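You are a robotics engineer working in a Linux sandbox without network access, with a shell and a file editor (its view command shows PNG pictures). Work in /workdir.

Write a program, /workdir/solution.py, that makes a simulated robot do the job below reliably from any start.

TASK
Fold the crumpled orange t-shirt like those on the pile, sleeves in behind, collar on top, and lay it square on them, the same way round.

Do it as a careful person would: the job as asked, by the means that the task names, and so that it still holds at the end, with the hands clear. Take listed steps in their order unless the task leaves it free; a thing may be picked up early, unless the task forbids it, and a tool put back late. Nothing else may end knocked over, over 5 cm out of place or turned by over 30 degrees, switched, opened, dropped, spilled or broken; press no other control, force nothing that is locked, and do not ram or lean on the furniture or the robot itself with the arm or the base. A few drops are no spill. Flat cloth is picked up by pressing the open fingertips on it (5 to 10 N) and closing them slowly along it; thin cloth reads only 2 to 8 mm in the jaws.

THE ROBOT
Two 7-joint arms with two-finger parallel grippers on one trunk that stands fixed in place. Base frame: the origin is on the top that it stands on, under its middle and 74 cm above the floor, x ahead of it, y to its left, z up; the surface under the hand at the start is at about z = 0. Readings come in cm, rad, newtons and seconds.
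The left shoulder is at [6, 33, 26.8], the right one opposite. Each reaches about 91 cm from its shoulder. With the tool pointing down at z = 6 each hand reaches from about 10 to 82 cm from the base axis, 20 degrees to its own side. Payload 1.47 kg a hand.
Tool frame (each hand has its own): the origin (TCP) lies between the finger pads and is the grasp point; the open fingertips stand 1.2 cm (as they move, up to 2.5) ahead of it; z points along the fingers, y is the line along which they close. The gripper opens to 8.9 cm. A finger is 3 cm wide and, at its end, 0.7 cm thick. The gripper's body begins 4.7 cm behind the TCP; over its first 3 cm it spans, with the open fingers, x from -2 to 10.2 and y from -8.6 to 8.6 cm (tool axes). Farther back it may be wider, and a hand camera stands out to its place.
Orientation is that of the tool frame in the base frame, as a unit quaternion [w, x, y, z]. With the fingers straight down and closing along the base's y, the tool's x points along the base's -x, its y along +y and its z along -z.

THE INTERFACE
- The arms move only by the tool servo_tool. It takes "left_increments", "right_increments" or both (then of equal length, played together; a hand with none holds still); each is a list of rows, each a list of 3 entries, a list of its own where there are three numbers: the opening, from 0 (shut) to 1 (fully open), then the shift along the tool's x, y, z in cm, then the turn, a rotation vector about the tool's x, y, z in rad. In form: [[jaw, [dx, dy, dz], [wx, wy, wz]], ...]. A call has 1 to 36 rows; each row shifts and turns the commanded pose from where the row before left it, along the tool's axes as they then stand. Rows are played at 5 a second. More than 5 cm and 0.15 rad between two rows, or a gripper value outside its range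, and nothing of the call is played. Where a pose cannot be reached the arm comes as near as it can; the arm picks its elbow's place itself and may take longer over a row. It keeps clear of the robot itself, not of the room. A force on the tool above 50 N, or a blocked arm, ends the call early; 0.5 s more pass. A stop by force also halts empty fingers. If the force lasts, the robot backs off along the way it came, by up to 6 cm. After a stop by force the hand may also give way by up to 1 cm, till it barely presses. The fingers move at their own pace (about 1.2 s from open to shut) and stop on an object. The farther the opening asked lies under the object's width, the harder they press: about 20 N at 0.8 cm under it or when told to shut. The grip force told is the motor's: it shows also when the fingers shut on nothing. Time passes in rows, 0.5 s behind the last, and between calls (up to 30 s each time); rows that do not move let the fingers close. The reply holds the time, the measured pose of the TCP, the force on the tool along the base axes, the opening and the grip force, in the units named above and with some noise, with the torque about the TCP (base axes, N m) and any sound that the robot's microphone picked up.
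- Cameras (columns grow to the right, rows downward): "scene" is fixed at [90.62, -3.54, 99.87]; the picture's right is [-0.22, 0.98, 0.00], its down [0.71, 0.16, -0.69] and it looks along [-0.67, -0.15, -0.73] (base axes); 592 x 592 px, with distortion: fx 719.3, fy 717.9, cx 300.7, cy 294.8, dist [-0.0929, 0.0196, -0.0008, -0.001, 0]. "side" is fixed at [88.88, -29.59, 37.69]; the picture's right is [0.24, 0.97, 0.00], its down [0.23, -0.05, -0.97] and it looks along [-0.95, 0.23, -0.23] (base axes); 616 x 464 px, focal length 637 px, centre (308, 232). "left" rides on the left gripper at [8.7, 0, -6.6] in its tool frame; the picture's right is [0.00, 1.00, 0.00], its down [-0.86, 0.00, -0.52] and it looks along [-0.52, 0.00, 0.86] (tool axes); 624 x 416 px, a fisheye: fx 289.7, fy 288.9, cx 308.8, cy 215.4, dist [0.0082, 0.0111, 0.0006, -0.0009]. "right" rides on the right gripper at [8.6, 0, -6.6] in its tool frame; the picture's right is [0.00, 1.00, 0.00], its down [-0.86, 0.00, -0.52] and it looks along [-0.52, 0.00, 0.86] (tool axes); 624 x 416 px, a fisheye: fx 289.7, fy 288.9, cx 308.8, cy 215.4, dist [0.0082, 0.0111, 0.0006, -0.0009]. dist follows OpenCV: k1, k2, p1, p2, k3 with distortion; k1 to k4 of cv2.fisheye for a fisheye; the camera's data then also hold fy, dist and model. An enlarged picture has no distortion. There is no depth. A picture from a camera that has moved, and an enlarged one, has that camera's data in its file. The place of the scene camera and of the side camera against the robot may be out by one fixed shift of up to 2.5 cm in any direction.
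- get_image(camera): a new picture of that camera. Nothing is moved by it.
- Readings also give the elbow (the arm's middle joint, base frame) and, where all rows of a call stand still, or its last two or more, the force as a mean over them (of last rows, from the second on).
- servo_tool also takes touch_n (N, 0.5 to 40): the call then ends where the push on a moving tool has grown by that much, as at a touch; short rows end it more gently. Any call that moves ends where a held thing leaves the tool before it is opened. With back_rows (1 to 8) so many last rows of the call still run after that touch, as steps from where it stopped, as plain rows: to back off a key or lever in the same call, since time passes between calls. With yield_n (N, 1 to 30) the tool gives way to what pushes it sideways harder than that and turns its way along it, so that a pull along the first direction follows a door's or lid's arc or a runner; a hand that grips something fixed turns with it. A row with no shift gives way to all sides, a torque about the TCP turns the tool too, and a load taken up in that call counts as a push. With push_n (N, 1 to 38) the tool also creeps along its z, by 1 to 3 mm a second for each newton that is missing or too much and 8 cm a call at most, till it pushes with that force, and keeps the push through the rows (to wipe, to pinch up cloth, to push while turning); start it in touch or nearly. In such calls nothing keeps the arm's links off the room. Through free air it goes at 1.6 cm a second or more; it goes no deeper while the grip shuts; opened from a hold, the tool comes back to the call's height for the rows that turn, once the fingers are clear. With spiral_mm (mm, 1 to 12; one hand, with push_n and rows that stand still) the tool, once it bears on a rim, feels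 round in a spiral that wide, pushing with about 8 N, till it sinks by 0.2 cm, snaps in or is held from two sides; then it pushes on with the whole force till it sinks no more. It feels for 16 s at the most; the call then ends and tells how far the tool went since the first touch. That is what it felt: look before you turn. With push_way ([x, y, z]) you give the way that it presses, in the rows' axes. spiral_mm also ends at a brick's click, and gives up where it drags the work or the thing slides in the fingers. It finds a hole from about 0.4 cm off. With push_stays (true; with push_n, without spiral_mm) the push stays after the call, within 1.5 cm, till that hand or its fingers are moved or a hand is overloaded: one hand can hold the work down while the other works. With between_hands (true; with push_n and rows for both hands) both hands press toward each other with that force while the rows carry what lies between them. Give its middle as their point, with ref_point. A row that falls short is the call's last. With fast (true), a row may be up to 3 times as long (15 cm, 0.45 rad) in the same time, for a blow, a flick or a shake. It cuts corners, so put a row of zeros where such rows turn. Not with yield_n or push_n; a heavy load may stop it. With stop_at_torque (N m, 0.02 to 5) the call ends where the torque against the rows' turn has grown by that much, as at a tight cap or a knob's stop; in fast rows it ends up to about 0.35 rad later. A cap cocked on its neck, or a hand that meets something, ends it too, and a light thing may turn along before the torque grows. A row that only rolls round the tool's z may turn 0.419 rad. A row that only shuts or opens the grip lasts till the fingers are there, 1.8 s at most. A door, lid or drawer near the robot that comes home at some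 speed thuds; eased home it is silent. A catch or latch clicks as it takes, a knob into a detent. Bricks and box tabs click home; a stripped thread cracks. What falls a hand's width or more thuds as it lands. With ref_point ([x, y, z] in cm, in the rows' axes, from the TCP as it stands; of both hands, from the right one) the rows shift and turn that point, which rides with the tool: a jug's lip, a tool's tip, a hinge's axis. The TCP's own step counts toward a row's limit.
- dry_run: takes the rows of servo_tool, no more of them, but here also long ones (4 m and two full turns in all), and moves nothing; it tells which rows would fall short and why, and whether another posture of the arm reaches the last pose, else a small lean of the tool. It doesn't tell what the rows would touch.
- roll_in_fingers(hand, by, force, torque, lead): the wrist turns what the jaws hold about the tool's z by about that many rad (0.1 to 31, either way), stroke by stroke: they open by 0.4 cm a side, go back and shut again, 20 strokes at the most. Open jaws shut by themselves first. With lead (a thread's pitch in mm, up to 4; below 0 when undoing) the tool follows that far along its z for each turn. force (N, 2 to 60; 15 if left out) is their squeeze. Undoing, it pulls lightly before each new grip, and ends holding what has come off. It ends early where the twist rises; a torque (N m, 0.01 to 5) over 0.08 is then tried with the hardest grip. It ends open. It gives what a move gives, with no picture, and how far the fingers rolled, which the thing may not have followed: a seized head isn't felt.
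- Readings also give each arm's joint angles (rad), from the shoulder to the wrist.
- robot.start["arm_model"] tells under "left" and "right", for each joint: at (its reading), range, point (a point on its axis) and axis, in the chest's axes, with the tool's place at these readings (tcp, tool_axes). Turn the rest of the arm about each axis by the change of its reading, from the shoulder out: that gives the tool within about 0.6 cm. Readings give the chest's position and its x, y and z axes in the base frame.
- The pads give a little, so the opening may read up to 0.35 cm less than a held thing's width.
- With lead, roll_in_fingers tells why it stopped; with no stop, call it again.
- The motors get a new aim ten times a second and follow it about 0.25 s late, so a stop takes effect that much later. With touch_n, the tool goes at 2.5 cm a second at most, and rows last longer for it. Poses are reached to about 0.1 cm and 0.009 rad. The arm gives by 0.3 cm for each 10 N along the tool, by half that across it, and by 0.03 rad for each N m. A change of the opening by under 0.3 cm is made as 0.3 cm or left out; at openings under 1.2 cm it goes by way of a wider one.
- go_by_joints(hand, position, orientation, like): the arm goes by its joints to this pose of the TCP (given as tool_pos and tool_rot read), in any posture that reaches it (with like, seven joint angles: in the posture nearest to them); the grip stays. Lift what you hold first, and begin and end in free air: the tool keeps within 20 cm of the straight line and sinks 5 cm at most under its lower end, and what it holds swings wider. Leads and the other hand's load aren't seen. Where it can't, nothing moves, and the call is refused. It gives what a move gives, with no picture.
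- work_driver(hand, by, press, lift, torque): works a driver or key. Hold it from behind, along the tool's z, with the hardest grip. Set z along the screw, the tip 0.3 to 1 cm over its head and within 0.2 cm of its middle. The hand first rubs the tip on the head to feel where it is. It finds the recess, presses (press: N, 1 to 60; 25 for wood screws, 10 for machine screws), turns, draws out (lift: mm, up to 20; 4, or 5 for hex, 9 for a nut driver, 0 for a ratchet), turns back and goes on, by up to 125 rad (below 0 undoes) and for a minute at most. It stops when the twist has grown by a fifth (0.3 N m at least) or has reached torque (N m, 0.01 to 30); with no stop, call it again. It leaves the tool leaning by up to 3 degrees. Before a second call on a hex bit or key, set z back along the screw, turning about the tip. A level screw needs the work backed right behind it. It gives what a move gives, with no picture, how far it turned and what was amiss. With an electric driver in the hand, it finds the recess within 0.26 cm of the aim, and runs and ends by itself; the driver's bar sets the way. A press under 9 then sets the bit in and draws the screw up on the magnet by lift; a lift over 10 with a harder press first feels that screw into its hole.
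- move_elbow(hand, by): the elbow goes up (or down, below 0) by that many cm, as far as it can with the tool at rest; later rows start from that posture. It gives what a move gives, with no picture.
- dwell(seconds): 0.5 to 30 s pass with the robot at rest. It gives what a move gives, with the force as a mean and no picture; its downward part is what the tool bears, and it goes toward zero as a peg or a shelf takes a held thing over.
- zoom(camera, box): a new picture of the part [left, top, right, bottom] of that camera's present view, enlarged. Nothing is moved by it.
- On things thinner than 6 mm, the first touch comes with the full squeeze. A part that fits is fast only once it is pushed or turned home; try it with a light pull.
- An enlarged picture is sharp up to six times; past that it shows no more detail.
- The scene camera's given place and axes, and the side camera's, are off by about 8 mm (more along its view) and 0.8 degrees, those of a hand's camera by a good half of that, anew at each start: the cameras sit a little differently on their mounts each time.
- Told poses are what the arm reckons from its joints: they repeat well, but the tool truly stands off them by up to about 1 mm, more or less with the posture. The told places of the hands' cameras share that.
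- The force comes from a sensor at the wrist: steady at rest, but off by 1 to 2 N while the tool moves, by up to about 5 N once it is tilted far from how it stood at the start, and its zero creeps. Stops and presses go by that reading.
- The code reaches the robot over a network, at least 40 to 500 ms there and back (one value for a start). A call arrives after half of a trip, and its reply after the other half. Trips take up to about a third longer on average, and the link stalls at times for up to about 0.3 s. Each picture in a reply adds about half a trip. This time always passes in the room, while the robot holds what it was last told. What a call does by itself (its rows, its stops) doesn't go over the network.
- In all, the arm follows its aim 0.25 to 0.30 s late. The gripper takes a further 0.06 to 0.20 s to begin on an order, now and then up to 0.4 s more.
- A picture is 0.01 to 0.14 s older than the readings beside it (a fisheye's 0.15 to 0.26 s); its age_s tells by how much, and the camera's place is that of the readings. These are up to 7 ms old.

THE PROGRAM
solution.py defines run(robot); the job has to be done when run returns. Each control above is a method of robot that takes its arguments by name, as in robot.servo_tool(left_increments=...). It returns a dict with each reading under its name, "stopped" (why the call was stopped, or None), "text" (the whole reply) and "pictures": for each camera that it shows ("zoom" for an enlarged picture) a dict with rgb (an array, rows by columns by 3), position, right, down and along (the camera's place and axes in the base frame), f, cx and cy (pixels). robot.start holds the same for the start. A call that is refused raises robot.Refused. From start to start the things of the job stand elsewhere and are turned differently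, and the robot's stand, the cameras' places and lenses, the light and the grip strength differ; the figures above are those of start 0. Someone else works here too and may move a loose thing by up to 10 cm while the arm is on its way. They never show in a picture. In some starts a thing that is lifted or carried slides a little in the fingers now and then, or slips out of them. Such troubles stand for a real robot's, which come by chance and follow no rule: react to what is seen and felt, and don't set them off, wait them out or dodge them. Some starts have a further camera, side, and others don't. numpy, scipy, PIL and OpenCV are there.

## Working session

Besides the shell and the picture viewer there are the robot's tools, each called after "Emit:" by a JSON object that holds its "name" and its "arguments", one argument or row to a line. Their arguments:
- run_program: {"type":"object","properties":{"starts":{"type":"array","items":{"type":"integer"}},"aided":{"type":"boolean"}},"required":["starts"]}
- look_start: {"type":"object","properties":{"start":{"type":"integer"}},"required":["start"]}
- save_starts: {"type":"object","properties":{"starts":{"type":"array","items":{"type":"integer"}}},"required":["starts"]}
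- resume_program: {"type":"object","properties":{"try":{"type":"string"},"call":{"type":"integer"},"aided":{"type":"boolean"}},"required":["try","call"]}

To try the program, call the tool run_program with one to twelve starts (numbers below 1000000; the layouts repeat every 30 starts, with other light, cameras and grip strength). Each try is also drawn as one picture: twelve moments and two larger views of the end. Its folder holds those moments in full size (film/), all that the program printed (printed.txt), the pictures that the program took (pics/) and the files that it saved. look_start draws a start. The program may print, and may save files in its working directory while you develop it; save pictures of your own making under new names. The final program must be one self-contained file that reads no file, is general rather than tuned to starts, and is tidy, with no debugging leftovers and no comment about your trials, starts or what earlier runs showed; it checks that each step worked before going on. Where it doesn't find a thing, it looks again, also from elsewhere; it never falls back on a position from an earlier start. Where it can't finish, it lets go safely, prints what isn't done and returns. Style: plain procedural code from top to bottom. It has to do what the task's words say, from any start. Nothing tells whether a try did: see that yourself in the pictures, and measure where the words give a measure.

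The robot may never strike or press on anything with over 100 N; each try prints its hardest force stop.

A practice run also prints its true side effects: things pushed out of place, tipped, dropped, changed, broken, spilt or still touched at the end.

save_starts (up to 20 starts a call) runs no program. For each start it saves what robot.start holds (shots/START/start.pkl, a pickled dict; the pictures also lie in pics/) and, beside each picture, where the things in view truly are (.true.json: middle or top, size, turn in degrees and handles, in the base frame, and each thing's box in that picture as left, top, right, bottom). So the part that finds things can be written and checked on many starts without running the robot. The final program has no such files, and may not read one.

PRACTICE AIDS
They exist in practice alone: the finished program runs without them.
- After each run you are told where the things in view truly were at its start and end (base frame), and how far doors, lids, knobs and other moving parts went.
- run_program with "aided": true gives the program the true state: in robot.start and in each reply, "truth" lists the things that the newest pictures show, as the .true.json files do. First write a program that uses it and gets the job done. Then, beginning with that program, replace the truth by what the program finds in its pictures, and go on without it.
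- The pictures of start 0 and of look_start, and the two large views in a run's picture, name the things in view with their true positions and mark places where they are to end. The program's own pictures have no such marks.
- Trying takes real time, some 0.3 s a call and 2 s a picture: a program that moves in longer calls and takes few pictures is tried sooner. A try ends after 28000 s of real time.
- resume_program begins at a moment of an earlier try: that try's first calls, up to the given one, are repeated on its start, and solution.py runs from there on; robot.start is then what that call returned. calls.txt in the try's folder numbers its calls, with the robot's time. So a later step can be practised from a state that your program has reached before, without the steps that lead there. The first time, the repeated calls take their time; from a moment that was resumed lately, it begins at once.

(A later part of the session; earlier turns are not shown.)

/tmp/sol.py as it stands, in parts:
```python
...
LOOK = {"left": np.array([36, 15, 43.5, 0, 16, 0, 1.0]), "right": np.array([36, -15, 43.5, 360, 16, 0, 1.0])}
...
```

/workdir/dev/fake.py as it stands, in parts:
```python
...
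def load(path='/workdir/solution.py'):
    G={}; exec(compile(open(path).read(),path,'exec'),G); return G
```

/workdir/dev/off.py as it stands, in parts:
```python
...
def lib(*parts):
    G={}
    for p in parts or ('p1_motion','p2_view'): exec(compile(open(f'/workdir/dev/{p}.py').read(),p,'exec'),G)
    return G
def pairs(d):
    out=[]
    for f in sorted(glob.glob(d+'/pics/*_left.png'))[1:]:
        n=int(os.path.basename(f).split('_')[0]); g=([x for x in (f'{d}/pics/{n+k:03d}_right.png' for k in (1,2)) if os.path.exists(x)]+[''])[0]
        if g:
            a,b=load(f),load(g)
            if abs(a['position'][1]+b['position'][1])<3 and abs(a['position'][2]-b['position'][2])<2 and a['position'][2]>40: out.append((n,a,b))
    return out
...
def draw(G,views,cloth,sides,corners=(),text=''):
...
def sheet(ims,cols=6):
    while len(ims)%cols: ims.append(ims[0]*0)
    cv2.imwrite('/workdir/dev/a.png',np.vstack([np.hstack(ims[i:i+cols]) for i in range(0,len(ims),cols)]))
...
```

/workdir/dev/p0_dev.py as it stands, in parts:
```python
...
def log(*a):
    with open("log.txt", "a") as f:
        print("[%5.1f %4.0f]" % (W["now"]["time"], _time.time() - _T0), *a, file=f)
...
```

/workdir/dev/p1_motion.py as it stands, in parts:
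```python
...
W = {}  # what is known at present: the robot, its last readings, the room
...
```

```bash
cd /workdir; python3 - <<'E'
import cv2,numpy as np,glob,json,sys
sys.path.insert(0,'dev'); from cam import load
rows=[]
for s in (15,13,5,34,2):
    d=f'runs/029_start{s}'
    fs=sorted(glob.glob(d+'/pics/*_left.png')+glob.glob(d+'/pics/*_right.png'))
    fs=[f for f in fs if 20<load(f)['position'][2]<32][:4]
    ims=[]
    for f in fs:
        im=cv2.resize(cv2.imread(f),None,fx=.7,fy=.7); p=load(f); cv2.putText(im,f"{s} {f.split('/')[-1]} {np.round(p['position']).tolist()}",(2,12),0,.45,(255,0,0),1); ims.append(im)
    while len(ims)<4: ims.append(ims[0]*0)
    rows.append(np.hstack(ims))
cv2.imwrite('dev/a.png',np.vstack(rows))
E
```

```text
(no output)
```

View /workdir/dev/a.png

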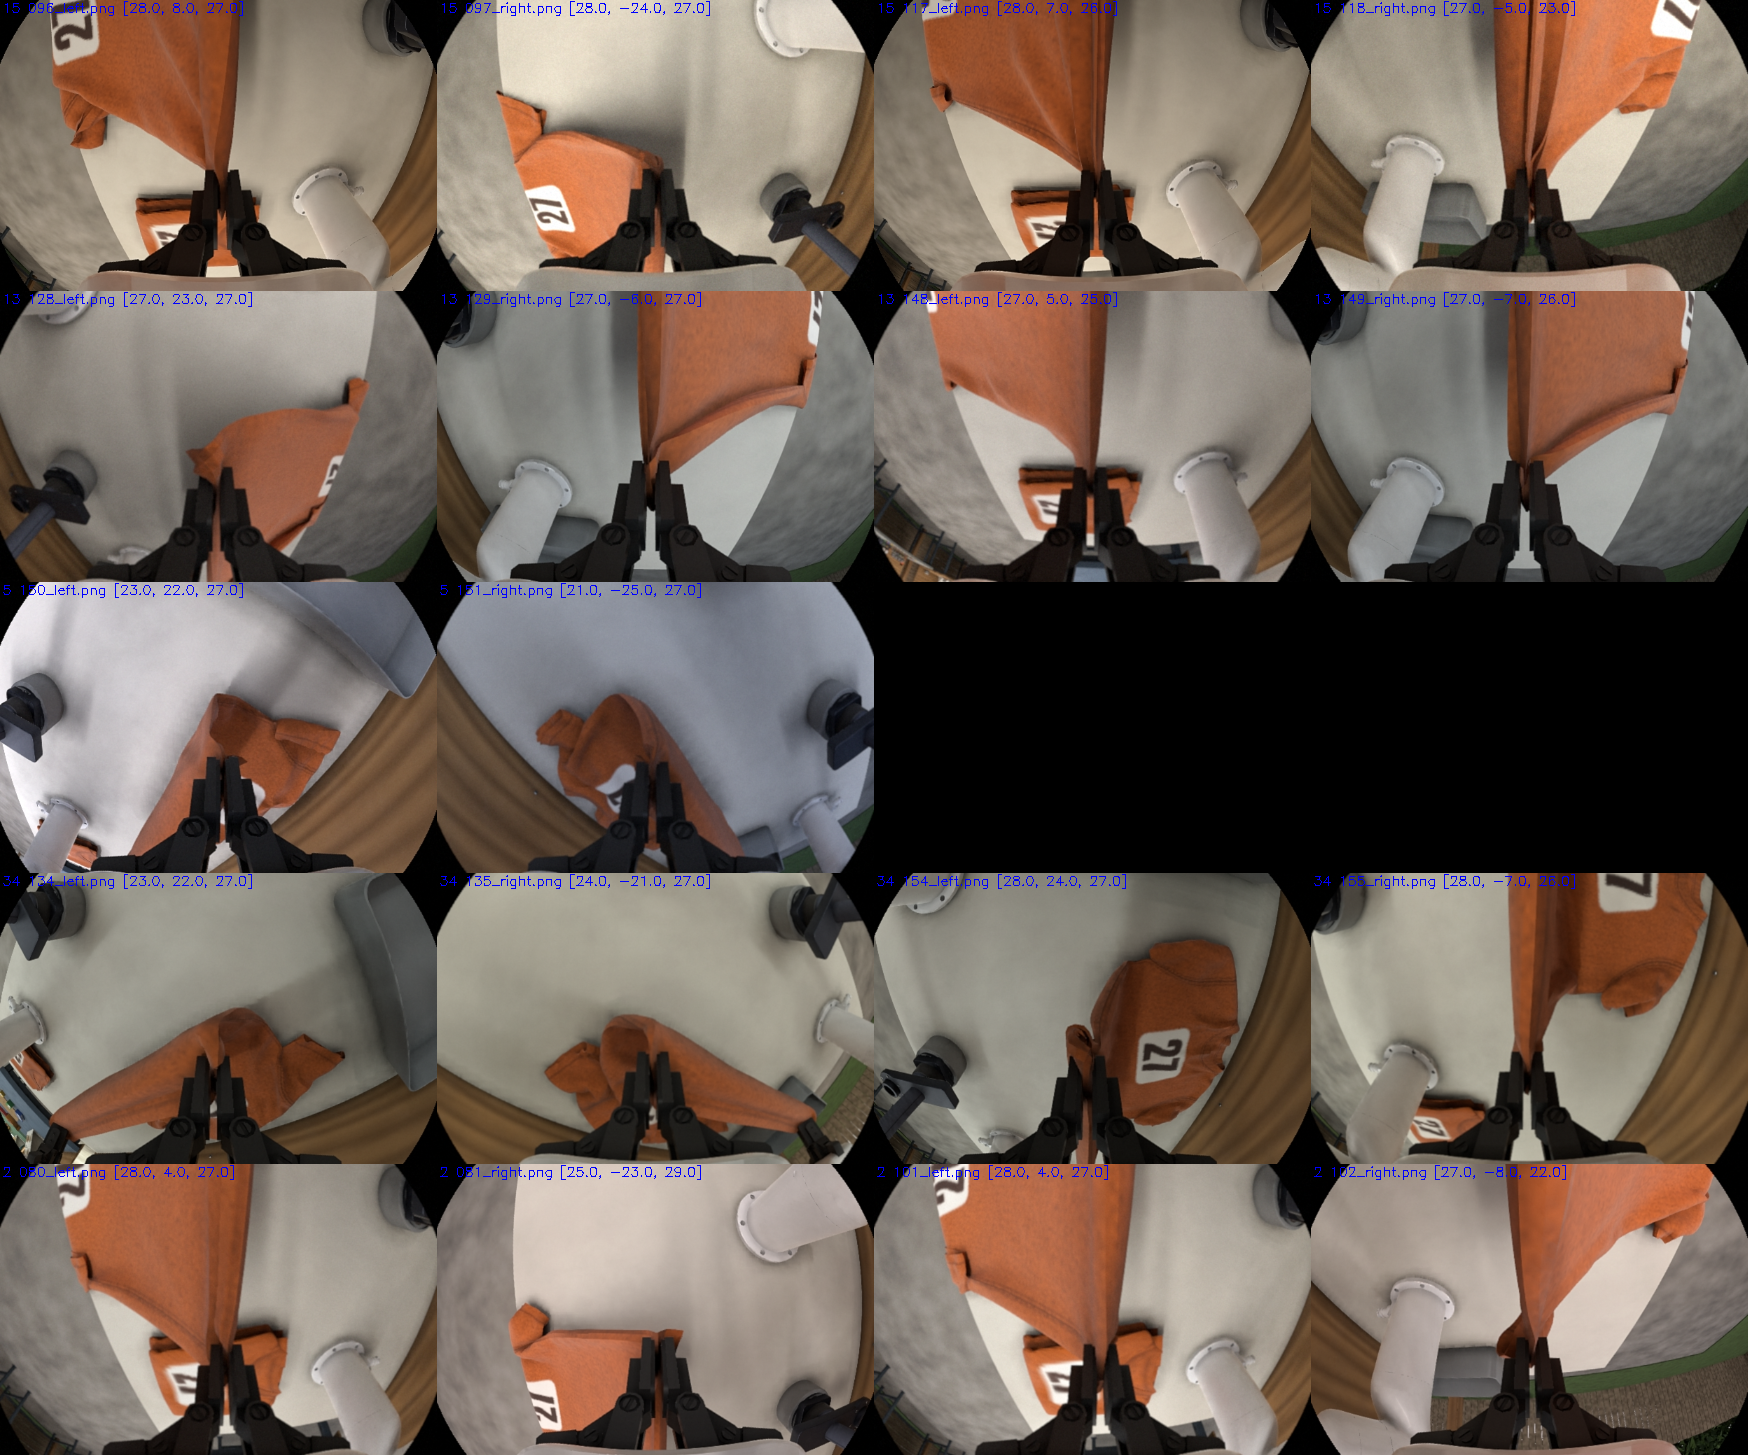

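```bash
cd /workdir; for s in 11 19; do grep -E "\] pile |placed|plan slide" runs/029_start$s/log.txt | cut -c1-260; tail -3 runs/029_start$s/log.txt | cut -c1-250; done; grep -E "flat\?|first fold|LOOK .* (one|both|halved)" runs/029_start{31,2,44}/log.txt | cut -c1-330; cat dev/piles.json | cut -c1-600; ls runs/029_start11/film; cat dev/synth.py dev/fake.py
```

```text
[ 21.1   39] pile {'middle': [9.0, -52.75], 'along': [1.0, -0.0], 'width': 20.75, 'length': 22.75, 'fill': 0.91, 'top': 2.75, 'mark': [4.96, -52.16]}
[398.9 3299] pile {'middle': [8.99, -52.75], 'along': [1.0, 0.02], 'width': 20.93, 'length': 23.05, 'fill': 0.91, 'top': 2.44, 'mark': [4.9, -52.2]}
[398.9 3299]   plan slide 2.5 it1 bend 0.3  [ -7. -55.   0. 181. -13.  -0.   1.]
[422.1 3327] pile {'middle': [31.0, -51.88], 'along': [1.0, -0.0], 'width': 20.5, 'length': 22.75, 'fill': 0.93, 'top': 2.82, 'mark': [26.91, -51.35]}
[422.1 3327]   plan slide 5.0 it0 bend 0.0  [ 31. -66.   0.  91.   0. -12.   1.]
[442.7 3352] pile {'middle': [30.58, -42.25], 'along': [1.0, 0.09], 'width': 20.79, 'length': 22.92, 'fill': 0.91, 'top': 2.65, 'mark': [26.59, -41.97]}
[485.3 3639] pile {'middle': [31.62, -42.62], 'along': [1.0, -0.0], 'width': 23.5, 'length': 23.0, 'fill': 0.89, 'top': 5.36, 'mark': [28.82, -43.95]}
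[485.3 3641] placed {'own_corners': [[34.0, -38.0, 5.6], [34.0, -49.9, 5.1], [29.6, -49.1, 6.3], [31.8, -34.9, 5.5]], 'neck': [42.9, -44.6, 4.3], 'top_z': 8.8, 'lies_open': 0.29, 'centre': [30.3, -42.2, 5.6]}
[485.3 3641]   plan slide 3.2 it0 bend 0.0  [ 31. -27.   0. 271.  -0.  12.   1.]
[505.2 3712] pile {'middle': [30.81, -50.59], 'along': [0.99, -0.11], 'width': 23.83, 'length': 23.8, 'fill': 0.88, 'top': 4.94, 'mark': [27.7, -51.56]}
[505.2 3712]   plan slide 2.9 it1 bend 0.3  [ 47. -52.   0.   1.  10.   0.   1.]
[528.8 3859] pile {'middle': [10.41, -51.42], 'along': [1.0, -0.05], 'width': 22.83, 'length': 23.83, 'fill': 0.88, 'top': 5.72, 'mark': [7.25, -52.55]}
[524.6 3819]     l [36.1, 14.9, 43.5, 0.0, 16.0, 0.2] g8.88 F[1.3, -0.7, -0.1] q[0.32, -0.09, 0.11, 1.44, 0.14, 2.04, -2.67] r [15.1, -45.2, 37.1, 0.2, 15.5, -0.1] g8.75 F[-0.4, -0.2, 0.2] q[-0.47, -0.86, -0.07, 2.21, -0.2, 2.02, 2.56]
[527.5 3845]     l [36.1, 14.9, 43.5, 0.1, 16.0, 0.2] g8.88 F[1.1, -0.8, 0.0] q[0.32, -0.09, 0.11, 1.45, 0.14, 2.04, -2.67] r [14.9, -57.2, 37.0, 0.0, 16.1, -0.2] g8.75 F[-0.1, -0.3, -0.1] q[-0.48, -0.62, -0.3, 2.07, -0.37, 1.88, 2.36]
[528.8 3859] pile {'middle': [10.41, -51.42], 'along': [1.0, -0.05], 'width': 22.83, 'length': 23.83, 'fill': 0.88, 'top': 5.72, 'mark': [7.25, -52.55]}
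[ 17.2   33] pile {'middle': [14.88, -52.38], 'along': [1.0, -0.0], 'width': 20.5, 'length': 23.0, 'fill': 0.92, 'top': 3.78, 'mark': [10.72, -51.91]}
[292.9 2559] pile {'middle': [14.84, -52.16], 'along': [1.0, 0.03], 'width': 20.63, 'length': 22.79, 'fill': 0.91, 'top': 3.95, 'mark': [10.74, -51.61]}
[292.9 2559]   plan slide 2.5 it2 bend 1.9  [ -1. -54.   0. 182. -11.  -0.   1.]
[312.8 2597] pile {'middle': [31.29, -52.51], 'along': [1.0, 0.03], 'width': 20.46, 'length': 22.93, 'fill': 0.91, 'top': 3.97, 'mark': [27.35, -51.82]}
[312.8 2597]   plan slide 5.0 it0 bend 0.0  [ 32. -67.   0.  92.   0. -12.   1.]
[331.8 2630] pile {'middle': [29.99, -42.42], 'along': [0.99, 0.12], 'width': 20.44, 'length': 22.82, 'fill': 0.9, 'top': 4.08, 'mark': [26.06, -42.11]}
[373.5 3010] pile {'middle': [28.36, -44.96], 'along': [-0.99, -0.15], 'width': 27.13, 'length': 27.66, 'fill': 0.79, 'top': 6.03, 'mark': [31.14, -45.53]}
[373.5 3011] placed {'own_corners': [[16.8, -50.2, 0.2], [24.3, -53.6, 2.9], [28.0, -45.1, 4.4], [14.4, -45.1, 0.1]], 'neck': [29.2, -31.1, 2.7], 'top_z': 8.1, 'lies_open': 0.39, 'centre': [28.4, -48.6, 4.0]}
[373.5 3011]   plan slide 2.4 it4 bend 8.2  [ 28. -27.   0. 272.  -1.  21.   1.]
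[391.7 3078] pile {'middle': [28.0, -50.56], 'along': [-0.99, -0.16], 'width': 26.07, 'length': 28.08, 'fill': 0.8, 'top': 6.03, 'mark': [30.7, -50.96]}
[391.7 3078]   plan slide 5.0 it0 bend 0.0  [ 46. -51.   0. 182.  12.   0.   1.]
[410.4 3199] pile {'middle': [14.33, -52.85], 'along': [-0.95, -0.3], 'width': 25.76, 'length': 28.47, 'fill': 0.79, 'top': 6.35, 'mark': [16.98, -52.91]}
[407.0 3170]     l [35.8, 15.1, 43.5, 0.5, 16.3, 0.2] g8.88 F[-0.7, -0.4, -0.1] q[0.41, -0.1, 0.02, 1.45, 0.14, 2.04, -2.66] r [8.9, -56.9, 37.0, 179.7, -16.2, -0.1] g8.88 F[0.0, -0.2, -0.5] q[-0.25, -1.25, -0.59, 2.19, -0.43, 1.84, -0.7]
[409.3 3188]     l [35.7, 15.0, 43.5, 0.5, 16.3, 0.2] g8.88 F[-0.4, -0.7, -0.2] q[0.42, -0.1, 0.02, 1.46, 0.14, 2.04, -2.65] r [8.8, -45.0, 37.0, 179.7, -15.9, 0.4] g8.88 F[-0.2, -0.1, -0.7] q[-0.39, -1.45, -0.32, 2.34, -0.22, 1.98, -0.58]
[410.4 3199] pile {'middle': [14.33, -52.85], 'along': [-0.95, -0.3], 'width': 25.76, 'length': 28.47, 'fill': 0.79, 'top': 6.35, 'mark': [16.98, -52.91]}
runs/029_start31/log.txt:[145.9 1332]   flat? area 1002 length 27.9 sleeves [24.3 27.2] left [17.4 17.4 17.4 17.5 17.3 17.  16.8 16.9 16.6 17.5 24.7] right [16.5 17.2 17.4 17.4 17.6 17.6 17.8 17.8 18.  18.6 24. ]
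runs/029_start31/log.txt:[178.3 1577]   flat? area 1579 length 43.9 sleeves [27.6 21.8] left [16.8 17.2 17.3 17.4 17.8 17.9 18.  18.1 18.4 15.4 13.7] right [19.1 18.  17.8 17.7 17.4 17.3 16.9 16.8 16.5 18.6 16.6]
runs/029_start31/log.txt:[198.4 1731] LOOK 10 one_side area 1162 print 0 call 93 {'middle': [28.21, -9.2], 'along': [-0.98, 0.22], 'width': 30.6, 'length': 46.75, 'fill': 0.81} {'own_corners': [[10.0, -18.0, 0.7], [12.9, 5.4, 2.1], [38.1, -4.7, 1.8], [43.0, -26.1, 2.3]], 'neck': [51.6, -4.3, 0.2], 'top_z': 3.9, 'lies_open': 0.64
runs/029_start31/log.txt:[198.4 1731]   first fold [10.3  9.2] [10.3, 10.2, 10.1, 10.0, 9.9, 9.9, 9.9, 9.9, 9.8, 9.7, 9.6, 9.5, 9.5, 9.4, 9.5, 9.4, 9.6, 9.5] [19.5, 18.5, 18.1, 17.9, 17.5, 17.3, 16.9, 16.8, 16.3]
runs/029_start31/log.txt:[216.5 1862] LOOK 11 both_sides area 901 print 0 call 103 {'middle': [29.29, -4.43], 'along': [-0.98, 0.2], 'width': 21.87, 'length': 46.68, 'fill': 0.88} {'own_corners': [[12.5, -3.1, 1.1], [12.9, 5.5, 2.1], [38.1, -4.7, 1.8], [45.7, -9.6, 1.7]], 'neck': [51.6, -4.3, 0.2], 'top_z': 3.9, 'lies_open': 0.5
runs/029_start31/log.txt:[243.2 2124] LOOK 12 halved area 563 print 100 call 116 {'middle': [23.68, -5.18], 'along': [0.25, 0.97], 'width': 25.79, 'length': 26.23, 'fill': 0.83} {'own_corners': [[22.8, -5.3, 1.2], [23.4, 3.2, 1.4], [34.1, 2.7, 1.3], [18.6, -12.0, 0.3]], 'neck': [14.7, 2.8, 0.2], 'top_z': 5.3, 'lies_open': 0.31, 
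runs/029_start2/log.txt:[251.9 2148]   flat? area 1375 length 43.7 sleeves [17.2 18.4] left [16.5 15.9 15.  14.1 13.7 15.4 16.2 16.5 17.1 16.3 16.2] right [15.9 15.3 15.2 15.3 15.5 15.6 15.8 15.8 15.8 16.8 15.7]
runs/029_start2/log.txt:[287.0 2509]   flat? area 1586 length 46.8 sleeves [22.7 21.4] left [17.3 17.3 17.  17.  17.  17.  17.  16.7 16.5 17.1 16.1] right [17.  16.8 16.8 17.1 17.1 17.1 17.2 17.1 17.1 16.9 15.5]
runs/029_start2/log.txt:[311.5 2694] LOOK 19 one_side area 1259 print 0 call 146 {'middle': [29.36, -9.4], 'along': [-0.99, 0.12], 'width': 31.9, 'length': 47.37, 'fill': 0.83} {'own_corners': [[4.0, -16.7, 0.2], [7.5, 4.2, 2.2], [44.3, -3.9, 1.9], [39.5, -23.0, 0.1]], 'neck': [52.3, -10.1, -0.1], 'top_z': 3.4, 'lies_open': 0.71
runs/029_start2/log.txt:[311.5 2694]   first fold [9.9 9.6] [9.6, 9.5, 9.5, 9.8, 10.0, 10.0, 10.2, 10.2, 9.9, 9.9, 10.1, 10.1, 10.0, 9.8, 9.7, 9.7, 9.7, 9.7, 9.4, 9.1] [17.0, 17.0, 17.0, 17.0, 17.0, 17.3, 17.3, 17.4, 17.4]
runs/029_start2/log.txt:[331.3 2858] LOOK 20 both_sides area 897 print 0 call 155 {'middle': [29.77, -3.73], 'along': [-0.99, 0.13], 'width': 20.62, 'length': 48.13, 'fill': 0.9} {'own_corners': [[5.2, -8.4, 0.9], [7.4, 3.6, 1.7], [44.3, -4.1, 1.9], [39.3, -10.7, 1.8]], 'neck': [52.4, -10.0, -0.2], 'top_z': 4.8, 'lies_open': 0.5
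runs/029_start2/log.txt:[360.0 3121] LOOK 21 halved area 574 print 99 call 168 {'middle': [25.68, -5.42], 'along': [0.09, 1.0], 'width': 25.93, 'length': 26.64, 'fill': 0.83} {'own_corners': [[17.7, -11.3, 0.8], [19.8, 0.6, 0.9], [23.9, 4.6, 1.5], [26.3, -18.9, 1.4]], 'neck': [12.9, -5.3, 0.2], 'top_z': 5.5, 'lies_open': 0.33, '
runs/029_start44/log.txt:[155.8 1494]   flat? area 1361 length 43.8 sleeves [18.1 18.1] left [15.1 15.3 15.3 15.6 15.6 15.6 15.6 15.4 15.4 18.3 17.7] right [15.4 15.3 15.3 15.5 15.5 15.5 15.5 15.5 15.4 17.8 18.1]
runs/029_start44/log.txt:[194.3 1753]   flat? area 1480 length 43.8 sleeves [20.4 19.2] left [16.3 16.5 16.7 16.7 16.9 16.8 16.8 16.7 16.9 20.1 18.5] right [15.8 16.3 16.9 17.2 17.2 17.  17.1 16.9 16.7 19.4 19.1]
runs/029_start44/log.txt:[229.5 2046]   flat? area 1538 length 42.3 sleeves [24.8 23.3] left [19.1 19.6 20.3 20.6 20.8 21.1 21.6 21.7 21.8 16.1 15.3] right [19.9 20.5 20.9 21.5 22.1 22.7 23.1 23.6 24.2  1.   1.5]
runs/029_start44/log.txt:[257.7 2368]   flat? area 1447 length 47.2 sleeves [17.5 16.7] left [17.6 17.2 16.9 16.7 16.5 16.3 16.1 15.8 15.5 16.2 15.9] right [16.2 16.4 16.7 16.9 16.9 16.8 16.5 16.3 16.2 15.4 15.4]
runs/029_start44/log.txt:[288.9 2703]   flat? area 1591 length 43.7 sleeves [20.7 24. ] left [17.5 17.4 17.4 17.2 17.1 17.1 17.1 17.1 17.1 20.9 20.9] right [17.4 17.4 17.2 17.2 17.2 17.2 17.2 17.3 17.3 21.4 20.7]
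runs/029_start44/log.txt:[306.7 2837] LOOK 19 one_side area 1288 print 0 call 150 {'middle': [29.31, -6.31], 'along': [-1.0, 0.05], 'width': 34.2, 'length': 46.33, 'fill': 0.81} {'own_corners': [[9.2, -16.5, 0.2], [7.8, 7.0, 1.5], [48.2, 1.9, 1.4], [42.7, -21.9, 0.1]], 'neck': [52.9, -0.7, -2.8], 'top_z': 3.6, 'lies_open': 0.74,
runs/029_start44/log.txt:[306.7 2837]   first fold [11.7  9.3] [11.5, 11.7, 11.5, 10.7, 11.0, 10.9, 10.9, 10.9, 10.7, 10.7, 10.7, 10.4, 10.1, 10.1, 9.9, 9.9, 9.9, 9.6] [17.4, 17.4, 17.1, 17.1, 17.1, 17.2, 17.2, 17.2, 17.2]
runs/029_start44/log.txt:[327.1 2994] LOOK 20 both_sides area 880 print 0 call 160 {'middle': [29.97, 1.03], 'along': [-1.0, 0.08], 'width': 20.54, 'length': 46.25, 'fill': 0.93} {'own_corners': [[8.8, -0.3, 1.8], [8.3, 8.1, 1.4], [47.9, 2.1, 1.8], [43.2, -0.2, 1.4]], 'neck': [52.8, -0.8, -2.7], 'top_z': 3.9, 'lies_open': 0.51, 
runs/029_start44/log.txt:[359.3 3217] LOOK 21 halved area 634 print 101 call 174 {'middle': [23.9, 1.4], 'along': [-0.99, 0.15], 'width': 26.97, 'length': 27.87, 'fill': 0.84} {'own_corners': [[20.5, -2.0, 1.2], [20.2, 8.1, 1.1], [25.4, 9.3, 0.8], [23.7, -6.1, 1.8]], 'neck': [11.2, 2.1, 0.2], 'top_z': 5.8, 'lies_open': 0.35, 'ce
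{"0": [30.7, 32.1, 91.0], "1": [30.7, 32.1, 91.0], "2": [30.7, 32.1, 91.0], "3": [30.7, 32.1, 91], "4": [9.3, -52.1, -89.0], "5": null, "6": [14.3, -57.1, -89.0], "7": [30.7, 32.1, 91], "8": [30.7, 32.1, 91], "9": [14.2, -57.1, -89.0], "10": [30.7, 32.1, 91.0], "11": [9.3, -52.1, -89.0], "12": null, "13": [30.7, 42.1, 91.0], "14": [30.7, 42.1, 91.0], "15": [30.7, 42.1, 91.0], "16": [30.7, 42.1, 91.0], "17": [9.2, -52.1, -89.0], "18": [14.3, -57.1, -89.0], "19": [14.3, -52.1, -89.0], "20": [14.2, -57.1, -89.0], "21": [30.7, 32.1, 91.0], "22": [9.3, -52.1, -89.0], "23": [30.7, 32.1, 91.0], "24":
00_0s.png
01_25s.png
02_66s.png
03_85s.png
04_128s.png
05_166s.png
06_218s.png
07_253s.png
08_329s.png
09_392s.png
10_486s.png
11_529s.png
import sys,os,time,numpy as np,cv2
sys.path.insert(0,'/workdir/dev'); import fake
os.makedirs('/tmp/f',exist_ok=True); os.chdir('/tmp/f')
LAY={'A32':(0,50.8,False,(30.7,32.1),None),'A42':(13,50.8,False,(30.7,42.1),None),'B53':(5,53.7,True,(4.3,-57.1),(17.5,26.75)),'B58':(4,58.3,True,(9.3,-52.1),(22.7,30.5)),'B63':(6,63.6,True,(14.3,-57.1),(28.5,25.5)),'B63b':(19,63.6,True,(14.3,-52.1),(28.7,31.7))}
def layout(sid):
    s=sid%30; return 'B53' if s in(5,12) else 'B58' if s in (4,11,17,22) else 'B63' if s in (6,9,18,19,20,25) else 'A42' if s in (13,14,15,16,24,26,29) else 'A32'
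def setup(name,quiet=False):
    G=fake.load(); W=G['W']; sid,end,board,pile,bk=LAY[name]
    G['log']=(lambda *a: print('     ',*a) if (str(a[0]).startswith(('  plan','  back','  pile','  fl','  fi','  hems')) and not quiet and not (str(a[0]).startswith('  back') and float(a[0].split()[1])>2)) else None); G["keep"]=lambda *a:None; W["kept"]=0; G['truth_now']=lambda:''
    r=fake.Fake(G,sid); G['begin'](r); W['end']=end; W['board']=board; W['walls']=[-200,end] if board else [-18,200]
    cl=np.mgrid[bk[0]+3:47:6j,bk[1]+3:41:3j].reshape(2,-1).T if bk else np.zeros((0,2))
    G['note_things']({'middle':np.array(pile),'along':np.array([1.,0])*(1 if board else -1),'width':21.5,'length':24.4,'top':4.1},cl)
    G['go_look'](); return G,W,r
def cloth(G,poly):
    v=np.ones(G['MAP_SHAPE']+(3,),np.float32)
    cv2.fillPoly(v,[np.round((np.array(poly)-G['MAP_FROM'])/G['CELL'])[:,::-1].astype(np.int32)],(1,.48,.25))
    return G['find_cloth']([(v,np.ones(G['MAP_SHAPE'],bool))]*2)
H=[(16.4,3),(16.4,27.3),(19.5,26.2),(24.3,34.7),(15.2,41),(5.9,45.2)]
def shape(G,origin,along,left,right,v0=3):
    side=lambda f:H if not f else [(9.9,v0),(10.5,43),(5.9,45.2)]
    pts=side(left)+[(0,43.3)]+[(-u,v) for u,v in side(right)[::-1]]
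    return cloth(G,np.array(origin)+np.array(pts)@np.array([G['normal'](along),along],float))
if __name__=='__main__':
  for name in sys.argv[2:] or LAY:
    G,W,r=setup(name); print(name,W['span']); what=sys.argv[1]; G['P']['strict']=0
    def t(label,f):
        t0=time.time(); a=W['now']['time']; r.worst=0; r.q6=9; r.sw=0; ok=f(); G['go_look'](); print('  ',label,ok,W['stage'],'cpu %.1f sim %.1f miss %.1f q6 %.2f q3 %.1f'%(time.time()-t0,W['now']['time']-a,r.worst,r.q6,r.sw))
    path=G['long_path'](); al=G['heading'](path[2][3]); o=np.array(path[2][:2])-3.5*al
    G['look_at_pile']=lambda p:None
    if 'f' in what:
        for k,c in enumerate((shape(G,o,al,0,0),shape(G,o,al,1,0),shape(G,o,al,1,1))): t('fold%d'%k,lambda:G['next_step'](c))
    if 'p' in what:
        home=W['pile']; goal=G['place_in_reach'](W['pile']); print(goal)
        if goal is not None:
            t('out',lambda:G['slide_pile'](dict(home,middle=goal),(0,1))); print(W['pile']['middle'])
        if goal is not None:
            for m,a,tu in (((26,-2),180,90),((26,-2),180,-90),((33,-2),270,90),((33,-2),90,-90)):
                t('turn%d'%tu,lambda:G['turn_packet']({'middle':np.array(m,float)},tu))
            for a in (0,15,-15):
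                w=G['heading'](a); c=shape(G,np.array([33,0])-33.4*w,w,1,1,21.6); t('place%d'%a,lambda:G['put_on_pile'](c,G['box_of'](c['mask'],w)))
        for sl in (6,10) if goal is None else ():
            c=shape(G,o+(43.2+sl)*al,-al,1,1,21.6); t('place%d'%sl,lambda:G['put_on_pile'](c,G['box_of'](c['mask'],-al)))
        if goal is not None: t('back',lambda:G['slide_pile'](home,(1,0))); print(W['pile']['middle'])
    def hem(c,show):
        G['print_shows']=lambda:show; W['stage']='open'; W['hem_holds']=0
        k=G['find_corners'](c); return G['open_further'](c,k,[h for h in G['find_hems'](c,k) if h[0]<2.5])
    if 'r' in what: t('relay',lambda:hem(shape(G,o,al,0,0),False))
    if 't' in what:
        y=G['middle_for'](54); e=min(W['end']-3,50)
        T=cloth(G,[(e,y-16.5),(e,y+16.5),(27,y+16.5),(23,y+26),(18,y+16),(18,y-16),(23,y-26),(27,y-16.5)])
        t('T',lambda:hem(T,False))
        for c0 in (T,shape(G,o,al,0,0)):
            t('turn',lambda:hem(c0,True))
            if not W['turned']: print('NO TURN'); continue
            a,b=W['turned']
            c=cloth(G,[a,b,b+[0,-22],a+[0,-22]]); t('repick',lambda:hem(c,False))
"""Kinematic stand-in for the robot, to shake out errors before a real try."""
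import pickle, sys, json, os, numpy as np
from scipy.spatial.transform import Rotation as Rot
class Fake:
    class Refused(Exception): pass
    def __init__(s,G,sid):
        s.G=G; s.start=pickle.load(open(f'/workdir/shots/{sid}/start.pkl','rb'))
        s.start['truth']=json.load(open(f'/workdir/shots/{sid}/pics/000_scene.true.json'))['things']; s.now=dict(s.start); s.pics=None
    def servo_tool(s,**k):
        G=s.G; n=dict(s.now)
        if 'touch_n' in k and 'left_increments' in k and 'right_increments' in k:
            n_=int(np.clip(31.9-(G['pose_of']('left')[1]-G['pose_of']('right')[1]),2,5)); k={a:(b[:n_] if a.endswith('ments') else b) for a,b in k.items()}
        for h in G['HANDS']:
            rows=k.get(h+'_increments')
            if not rows: continue
            assert len(rows)<=36
            p=np.array(n[h+'_tool_pos'],float); r=Rot.from_quat(np.roll(n[h+'_tool_rot'],-1)); path=[]
            for j,d,w in rows:
                f=3 if k.get('fast') else 1
                assert np.linalg.norm(d)<=5*f and np.linalg.norm(w)<=0.15*f+1e-9 and 0<=j<=1,(d,w,j)
                p=p+r.apply(d); r=r*Rot.from_rotvec(w)
                up=r.apply([0,0,-1]); lean=up[:2]/max(np.hypot(*up[:2]),1e-9)*np.degrees(np.arccos(np.clip(up[2],-1,1)))
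                a=Rot.from_rotvec(np.radians([lean[1],-lean[0],0])).apply(r.apply([0,1,0]))
                path.append(np.r_[p+r.apply([0,0,2.45]),np.degrees(np.arctan2(-a[0],a[1])),lean,j])
            q,miss=G['follow'](h,np.array(n[h+'_joint angles']),np.array(path)[None])
            s.worst=max(getattr(s,'worst',0),miss.max()); s.q6=min(getattr(s,'q6',9),q[0,:,5].min()); s.sw=max(getattr(s,'sw',0),abs(q[0,:,2]).max()); n[h+'_joint angles']=q[0,-1].tolist(); n[h+'_tool_pos']=p.tolist(); n[h+'_tool_rot']=np.roll(r.as_quat(),1).tolist(); n[h+'_finger_gap']=max(0.35,8.88*j); T=len(rows)*0.2+0.7
        n['time']+=T; n['text']=''; n['stopped']='touch' if 'touch_n' in k else None; s.now=n; return n
    def go_by_joints(s,hand,position,orientation,like):
        G=s.G; n=dict(s.now); q,_=G['follow'](hand,np.array(like,float),np.tile(G['LOOK'][hand],(1,4,1))); n[hand+'_joint angles']=q[0,-1].tolist(); n[hand+'_tool_pos']=position; n[hand+'_tool_rot']=orientation; s.now=n; return n
    def dwell(s,seconds): return s.now
    def get_image(s,camera):
        return dict(s.now,pictures=s.pics or s.start['pictures'],truth=s.start['truth'])
def load(path='/workdir/solution.py'):
    G={}; exec(compile(open(path).read(),path,'exec'),G); return G
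```

View /workdir/runs/029_start11/film.png

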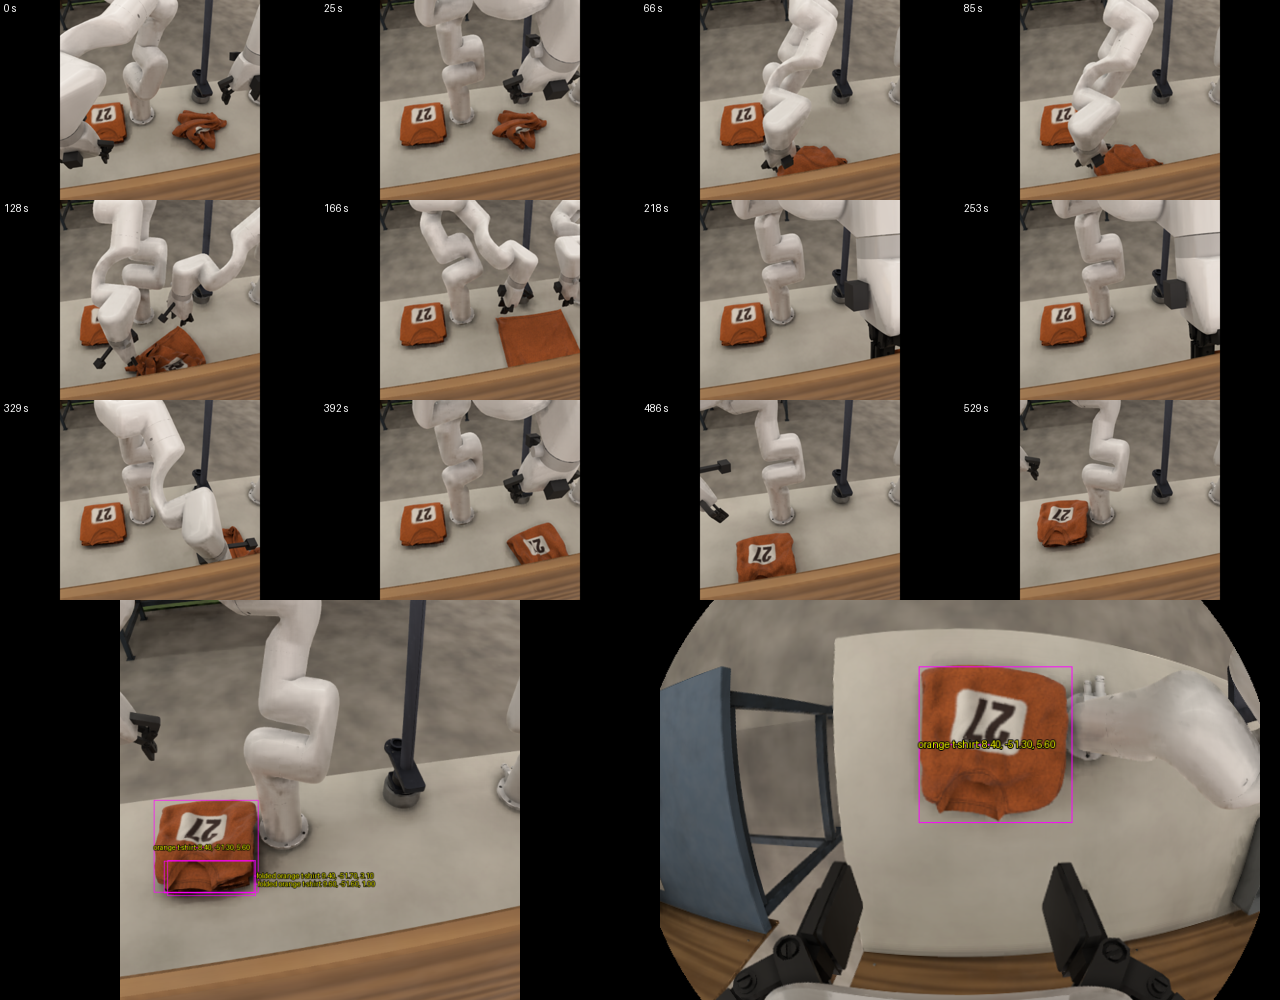

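```bash
cd /workdir; cat /tmp/h.py; cat dev/big.py; grep -h LOOK runs/007_start0/log.txt | head -2 | cut -c1-300; grep -h LOOK runs/006_start0/log.txt | head -2 | cut -c1-300; ls runs/006_start0 runs/007_start0 | tr '\n' ' '
```

```text
import sys,pickle,numpy as np
sys.path.insert(0,'/workdir/dev'); import off
G=off.lib(); W=G['W']; G['log']=lambda *a:None
rows=[]
for o in pickle.load(open('/workdir/dev/data.pkl','rb')):
    c=o['cloth']; c['depth']=c['depth'].astype(np.float32); W['end']=o['end']; ks=G['find_corners'](c)
    lab=lambda p:'+'.join(n for n,t in zip(['H0','H1','S1','S0'],o['true']) if np.linalg.norm(t[:2]-p)<4.5) or '-'
    for m,a,b in G['find_hems'](c,ks)[:2]: rows.append((m,o['name'],lab(a),lab(b),np.linalg.norm(a-b),G['extent'](c,a,G['way_into'](c,a,b)),c['area']))
for r in sorted(rows)[:int(sys.argv[1])]: print('%.2f %-9s %-6s %-6s L%.1f deep %.0f a%d'%r)
"""big.py TRY n1 n2 ... : enlarged top views of hand pictures (numbers in pics/) -> dev/a.png"""
import sys,glob,cv2,numpy as np
sys.path.insert(0,'/workdir/dev'); from cam import load
def view(p,h,x0,x1,y0,y1,res=0.1):
    X,Y=np.meshgrid(np.arange(x0,x1,res),np.arange(y0,y1,res),indexing='ij')
    o=np.dstack([X,Y,np.full(X.shape,h)])-p['position']; x,y,z=o@p['right'],o@p['down'],o@p['along']
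    r=np.hypot(x,y)+1e-9; a=np.arctan2(r,z); s=a*np.polyval(np.r_[p['dist'][::-1],1],a*a)/r
    im=cv2.remap(np.ascontiguousarray(p['rgb']),(p['cx']+p['f']*x*s).astype('f'),(p['cy']+p['fy']*y*s).astype('f'),cv2.INTER_CUBIC)[:,:,::-1].copy()
    for v in range(int(np.ceil(x0/10))*10,int(x1),10): cv2.putText(im,'-%d'%v,(0,int((v-x0)/res)+4),0,.4,(255,0,0))
    for v in range(int(np.ceil(y0/10))*10,int(y1),10): cv2.putText(im,'|%d'%v,(int((v-y0)/res),10),0,.4,(255,0,0))
    return im
if __name__=='__main__':
    d='/workdir/runs/'+sys.argv[1]
    cv2.imwrite('/workdir/dev/a.png',np.hstack([view(load(glob.glob(f'{d}/pics/{int(n):03d}_*.png')[0]),1.5,4,58,-28,18) for n in sys.argv[2:]]))
[ 22.3   54] LOOK 2 open area 331 print 9 cost 1.97 [1.1 1.8 3.  2.5 2.  2. ] {'middle': [23.24, -10.43], 'along': [0.6, 0.8], 'width': 20.95, 'length': 22.55, 'fill': 0.7} {'own_corners': [[28.0, -7.0, 0.6], [25.4, -11.7, 0.2], [21.5, -6.1, 0.1], [22.9, -24.0, 0.7]], 'neck': [18.6, -13.3, 0.2], 'to
[ 50.6  653] LOOK 3 open area 609 print 0 cost 1.65 [1.9 1.  2.  2.  2.  2. ] {'middle': [35.14, -3.46], 'along': [0.32, 0.95], 'width': 21.2, 'length': 40.57, 'fill': 0.71} {'own_corners': [[43.2, -9.6, 0.2], [37.9, 8.6, 0.2], [36.3, 6.2, 0.1], [31.9, -21.2, 0.1]], 'neck': [31.2, -3.4, 0.2], 'top_z
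runs/006_start0: calls.txt film film.png log.txt pics printed.txt solution.py v01_heap.png v02_one.png  runs/007_start0: calls.txt film film.png log.txt pics printed.txt solution.py v01_pile.png v02_open.png v03_open.png v04_open.png v05_open.png v06_open.png v07_open.png v08_open.png v09_open.png 
```

```bash
cd /workdir; cat dev/data.py dev/off.py; python3 -c "
import pickle; d=pickle.load(open('dev/data.pkl','rb')); print(len(d), d[0].keys())"
```

```text
"""Labelled silhouettes from LOOK pictures: data.py RUN... -> dev/data.pkl"""
import sys,glob,re,ast,pickle,os,numpy as np
sys.path.insert(0,'/workdir/dev'); import off
G=off.lib(); W=G['W']; out=pickle.load(open('/workdir/dev/data.pkl','rb')) if os.path.exists('/workdir/dev/data.pkl') else []
for run in sys.argv[1:]:
  out=[o for o in out if not o['name'].startswith(run)]
  for d in sorted(glob.glob(f'/workdir/runs/{run}_*'),key=lambda d:int(d.split('start')[-1])):
    sid=int(d.split('start')[-1]); W['pile']=off.pile(G,sid)
    looks=[l for l in open(d+'/log.txt') if ' LOOK ' in l]; ps=off.pairs(d)
    W['end'],W['board']=G['find_table_end']([G['top_view'](p,0.5) for p in ps[0][1:]])
    last=None
    for l,(n,a,b) in zip(looks,ps[1:] if len(ps)==len(looks)+1 else print(d,len(ps),len(looks)) or ps[-len(looks):]):
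        views=[G['top_view'](p,0.5) for p in (a,b)]; c=G['find_cloth'](views)
        m=re.search(r"\{'own_corners.*\}",l); t=np.array(ast.literal_eval(m.group(0))['own_corners']) if m else np.zeros((4,3))
        if last is not None and np.abs(t-last).max()<0.5 and m: continue
        last=t; c['depth']=c['depth'].astype(np.float16)
        out.append(dict(name='%s/%d/%s'%(run,sid,l.split('LOOK')[1].split()[0]),cloth=c,true=t,end=W['end'],board=W['board'],im=off.draw(G,views,None,[])))
pickle.dump(out,open('/workdir/dev/data.pkl','wb')); print(len(out))
"""Offline look at the LOOK pictures of earlier tries."""
import sys,glob,json,cv2,numpy as np,time,os
sys.path.insert(0,'/workdir/dev')
from cam import load
def lib(*parts):
    G={}
    for p in parts or ('p1_motion','p2_view'): exec(compile(open(f'/workdir/dev/{p}.py').read(),p,'exec'),G)
    return G
def pairs(d):
    out=[]
    for f in sorted(glob.glob(d+'/pics/*_left.png'))[1:]:
        n=int(os.path.basename(f).split('_')[0]); g=([x for x in (f'{d}/pics/{n+k:03d}_right.png' for k in (1,2)) if os.path.exists(x)]+[''])[0]
        if g:
            a,b=load(f),load(g)
            if abs(a['position'][1]+b['position'][1])<3 and abs(a['position'][2]-b['position'][2])<2 and a['position'][2]>40: out.append((n,a,b))
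    return out
def pile(G,sid):
    t=json.load(open('/workdir/dev/piles.json'))[str(sid%30)] or [9,-55,-89]
    return {'middle':np.array(t[:2]),'along':np.array([-1.,0])*np.sign(t[1]),'width':21.5,'length':24.4,'top':4.1}
def draw(G,views,cloth,sides,corners=(),text=''):
    im=np.clip(np.minimum(views[0][0],9)*0.5+views[1][0]*0.5,0,1.3)*190
    im=np.ascontiguousarray(im.astype(np.uint8)[:,:,::-1])
    px=lambda p:tuple(int(round(v)) for v in ((np.asarray(p)-G['MAP_FROM'])/G['CELL'])[::-1])
    if cloth:
        for p in cloth['outline'][::2]: im[px(p)[1],px(p)[0]]=(0,255,255)
    for s,c in zip(sides[:1],((255,0,0),(0,160,0))):
        for p in s['places']: cv2.circle(im,px(p),1,c,-1)
    for t,i,_ in corners: cv2.line(im,px(t),px(t+3*i),(0,255,0),1)
    im=im[100:350,165:455].copy()
    for i,l in enumerate(text.split('\n')): cv2.putText(im,l,(3,12+13*i),0,0.42,(200,0,0),1)
    return im
def sheet(ims,cols=6):
    while len(ims)%cols: ims.append(ims[0]*0)
    cv2.imwrite('/workdir/dev/a.png',np.vstack([np.hstack(ims[i:i+cols]) for i in range(0,len(ims),cols)]))
if __name__=='__main__':
    G=lib(); W=G['W']; ims=[]
    for d in sorted(glob.glob(f'/workdir/runs/{sys.argv[1]}*'),key=lambda d:int(d.split('start')[-1].split('_')[0])):
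        sid=int(d.split('start')[-1].split('_')[0]); W['pile']=pile(G,sid)
        for i,(n,a,b) in enumerate(pairs(d)):
            t0=time.time(); views=[G['top_view'](p,0.5) for p in (a,b)]
            if i==0:
                W['end'],W['board']=G['find_table_end'](views); print(sid,W['end'],W['board']); continue
            c=G['find_cloth'](views); s=G['match_sides'](c); k=G['find_corners'](c)
            ims.append(draw(G,views,c,s,k,'%d/%d a%d p%d c%.2f\n%s'%(sid,n,c['area'],c['print'],s[0]['cost'],s[0]['misses'].round(1))))
    print(time.time()-t0); sheet(ims)
86 dict_keys(['name', 'cloth', 'true', 'end', 'board', 'im'])
```

```bash
cd /workdir; cat > dev/data.py <<'E'
"""Labelled silhouettes from LOOK pictures: data.py RUN... -> dev/data.pkl"""
import sys,glob,re,ast,pickle,os,numpy as np
sys.path.insert(0,'/workdir/dev'); import off
G=off.lib(); W=G['W']; out=pickle.load(open('/workdir/dev/data.pkl','rb')) if os.path.exists('/workdir/dev/data.pkl') else []
for run in sys.argv[1:]:
  out=[o for o in out if not o['name'].startswith(run)]
  for d in sorted(glob.glob(f'/workdir/runs/{run}_*'),key=lambda d:int(d.split('start')[-1])):
    sid=int(d.split('start')[-1])
    looks=[l for l in open(d+'/log.txt') if ' LOOK ' in l]; ps=off.pairs(d)
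    if len(ps)!=len(looks)+1: print(d,len(ps),len(looks))
    for l,(n,a,b) in zip(looks,ps[-len(looks):]):
        k=int(l.split('LOOK')[1].split()[0]); W.update(pickle.load(open(f'{d}/state{k:02d}.pkl','rb')))
        views=[G['top_view'](p,0.5) for p in (a,b)]; c=G['find_cloth'](views)
        if not c: continue
        m=re.search(r"\{'own_corners.*\}",l); T=ast.literal_eval(m.group(0)) if m else {'own_corners':np.zeros((4,3)),'neck':np.zeros(3)}
        c['depth']=c['depth'].astype(np.float16)
        out.append(dict(name='%s/%d/%d'%(run,sid,k),cloth=c,true=np.array(T['own_corners']),neck=np.array(T['neck']),end=W['end'],board=W['board'],stage=W['stage'],held=W['held'],im=off.draw(G,views,None,[])))
pickle.dump(out,open('/workdir/dev/data.pkl','wb')); print(len(out))
E
python3 dev/data.py 029; python3 - <<'E'
import pickle,sys,cv2,numpy as np
sys.path.insert(0,'/workdir/dev')
d=[o for o in pickle.load(open('/workdir/dev/data.pkl','rb')) if 760<o['cloth']['area']<1400 and o.get('stage','open')=='open']
print(len(d)); ims=[]
for o in d:
    im=o['im'].copy()
    for k,t in enumerate(o['true']):
        cv2.circle(im,(int((t[1]+80)*4-165),int((t[0]+25)*4-100)),4,(255,0,0) if k<2 else (0,200,0),-1)
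    im=cv2.resize(im[10:240,20:270],None,fx=.76,fy=.76,interpolation=cv2.INTER_AREA); cv2.putText(im,o['name'],(2,11),0,.42,(200,0,0),1); ims.append(im)
import off; off.sheet(ims,10)
E
```

```text
213
61
```

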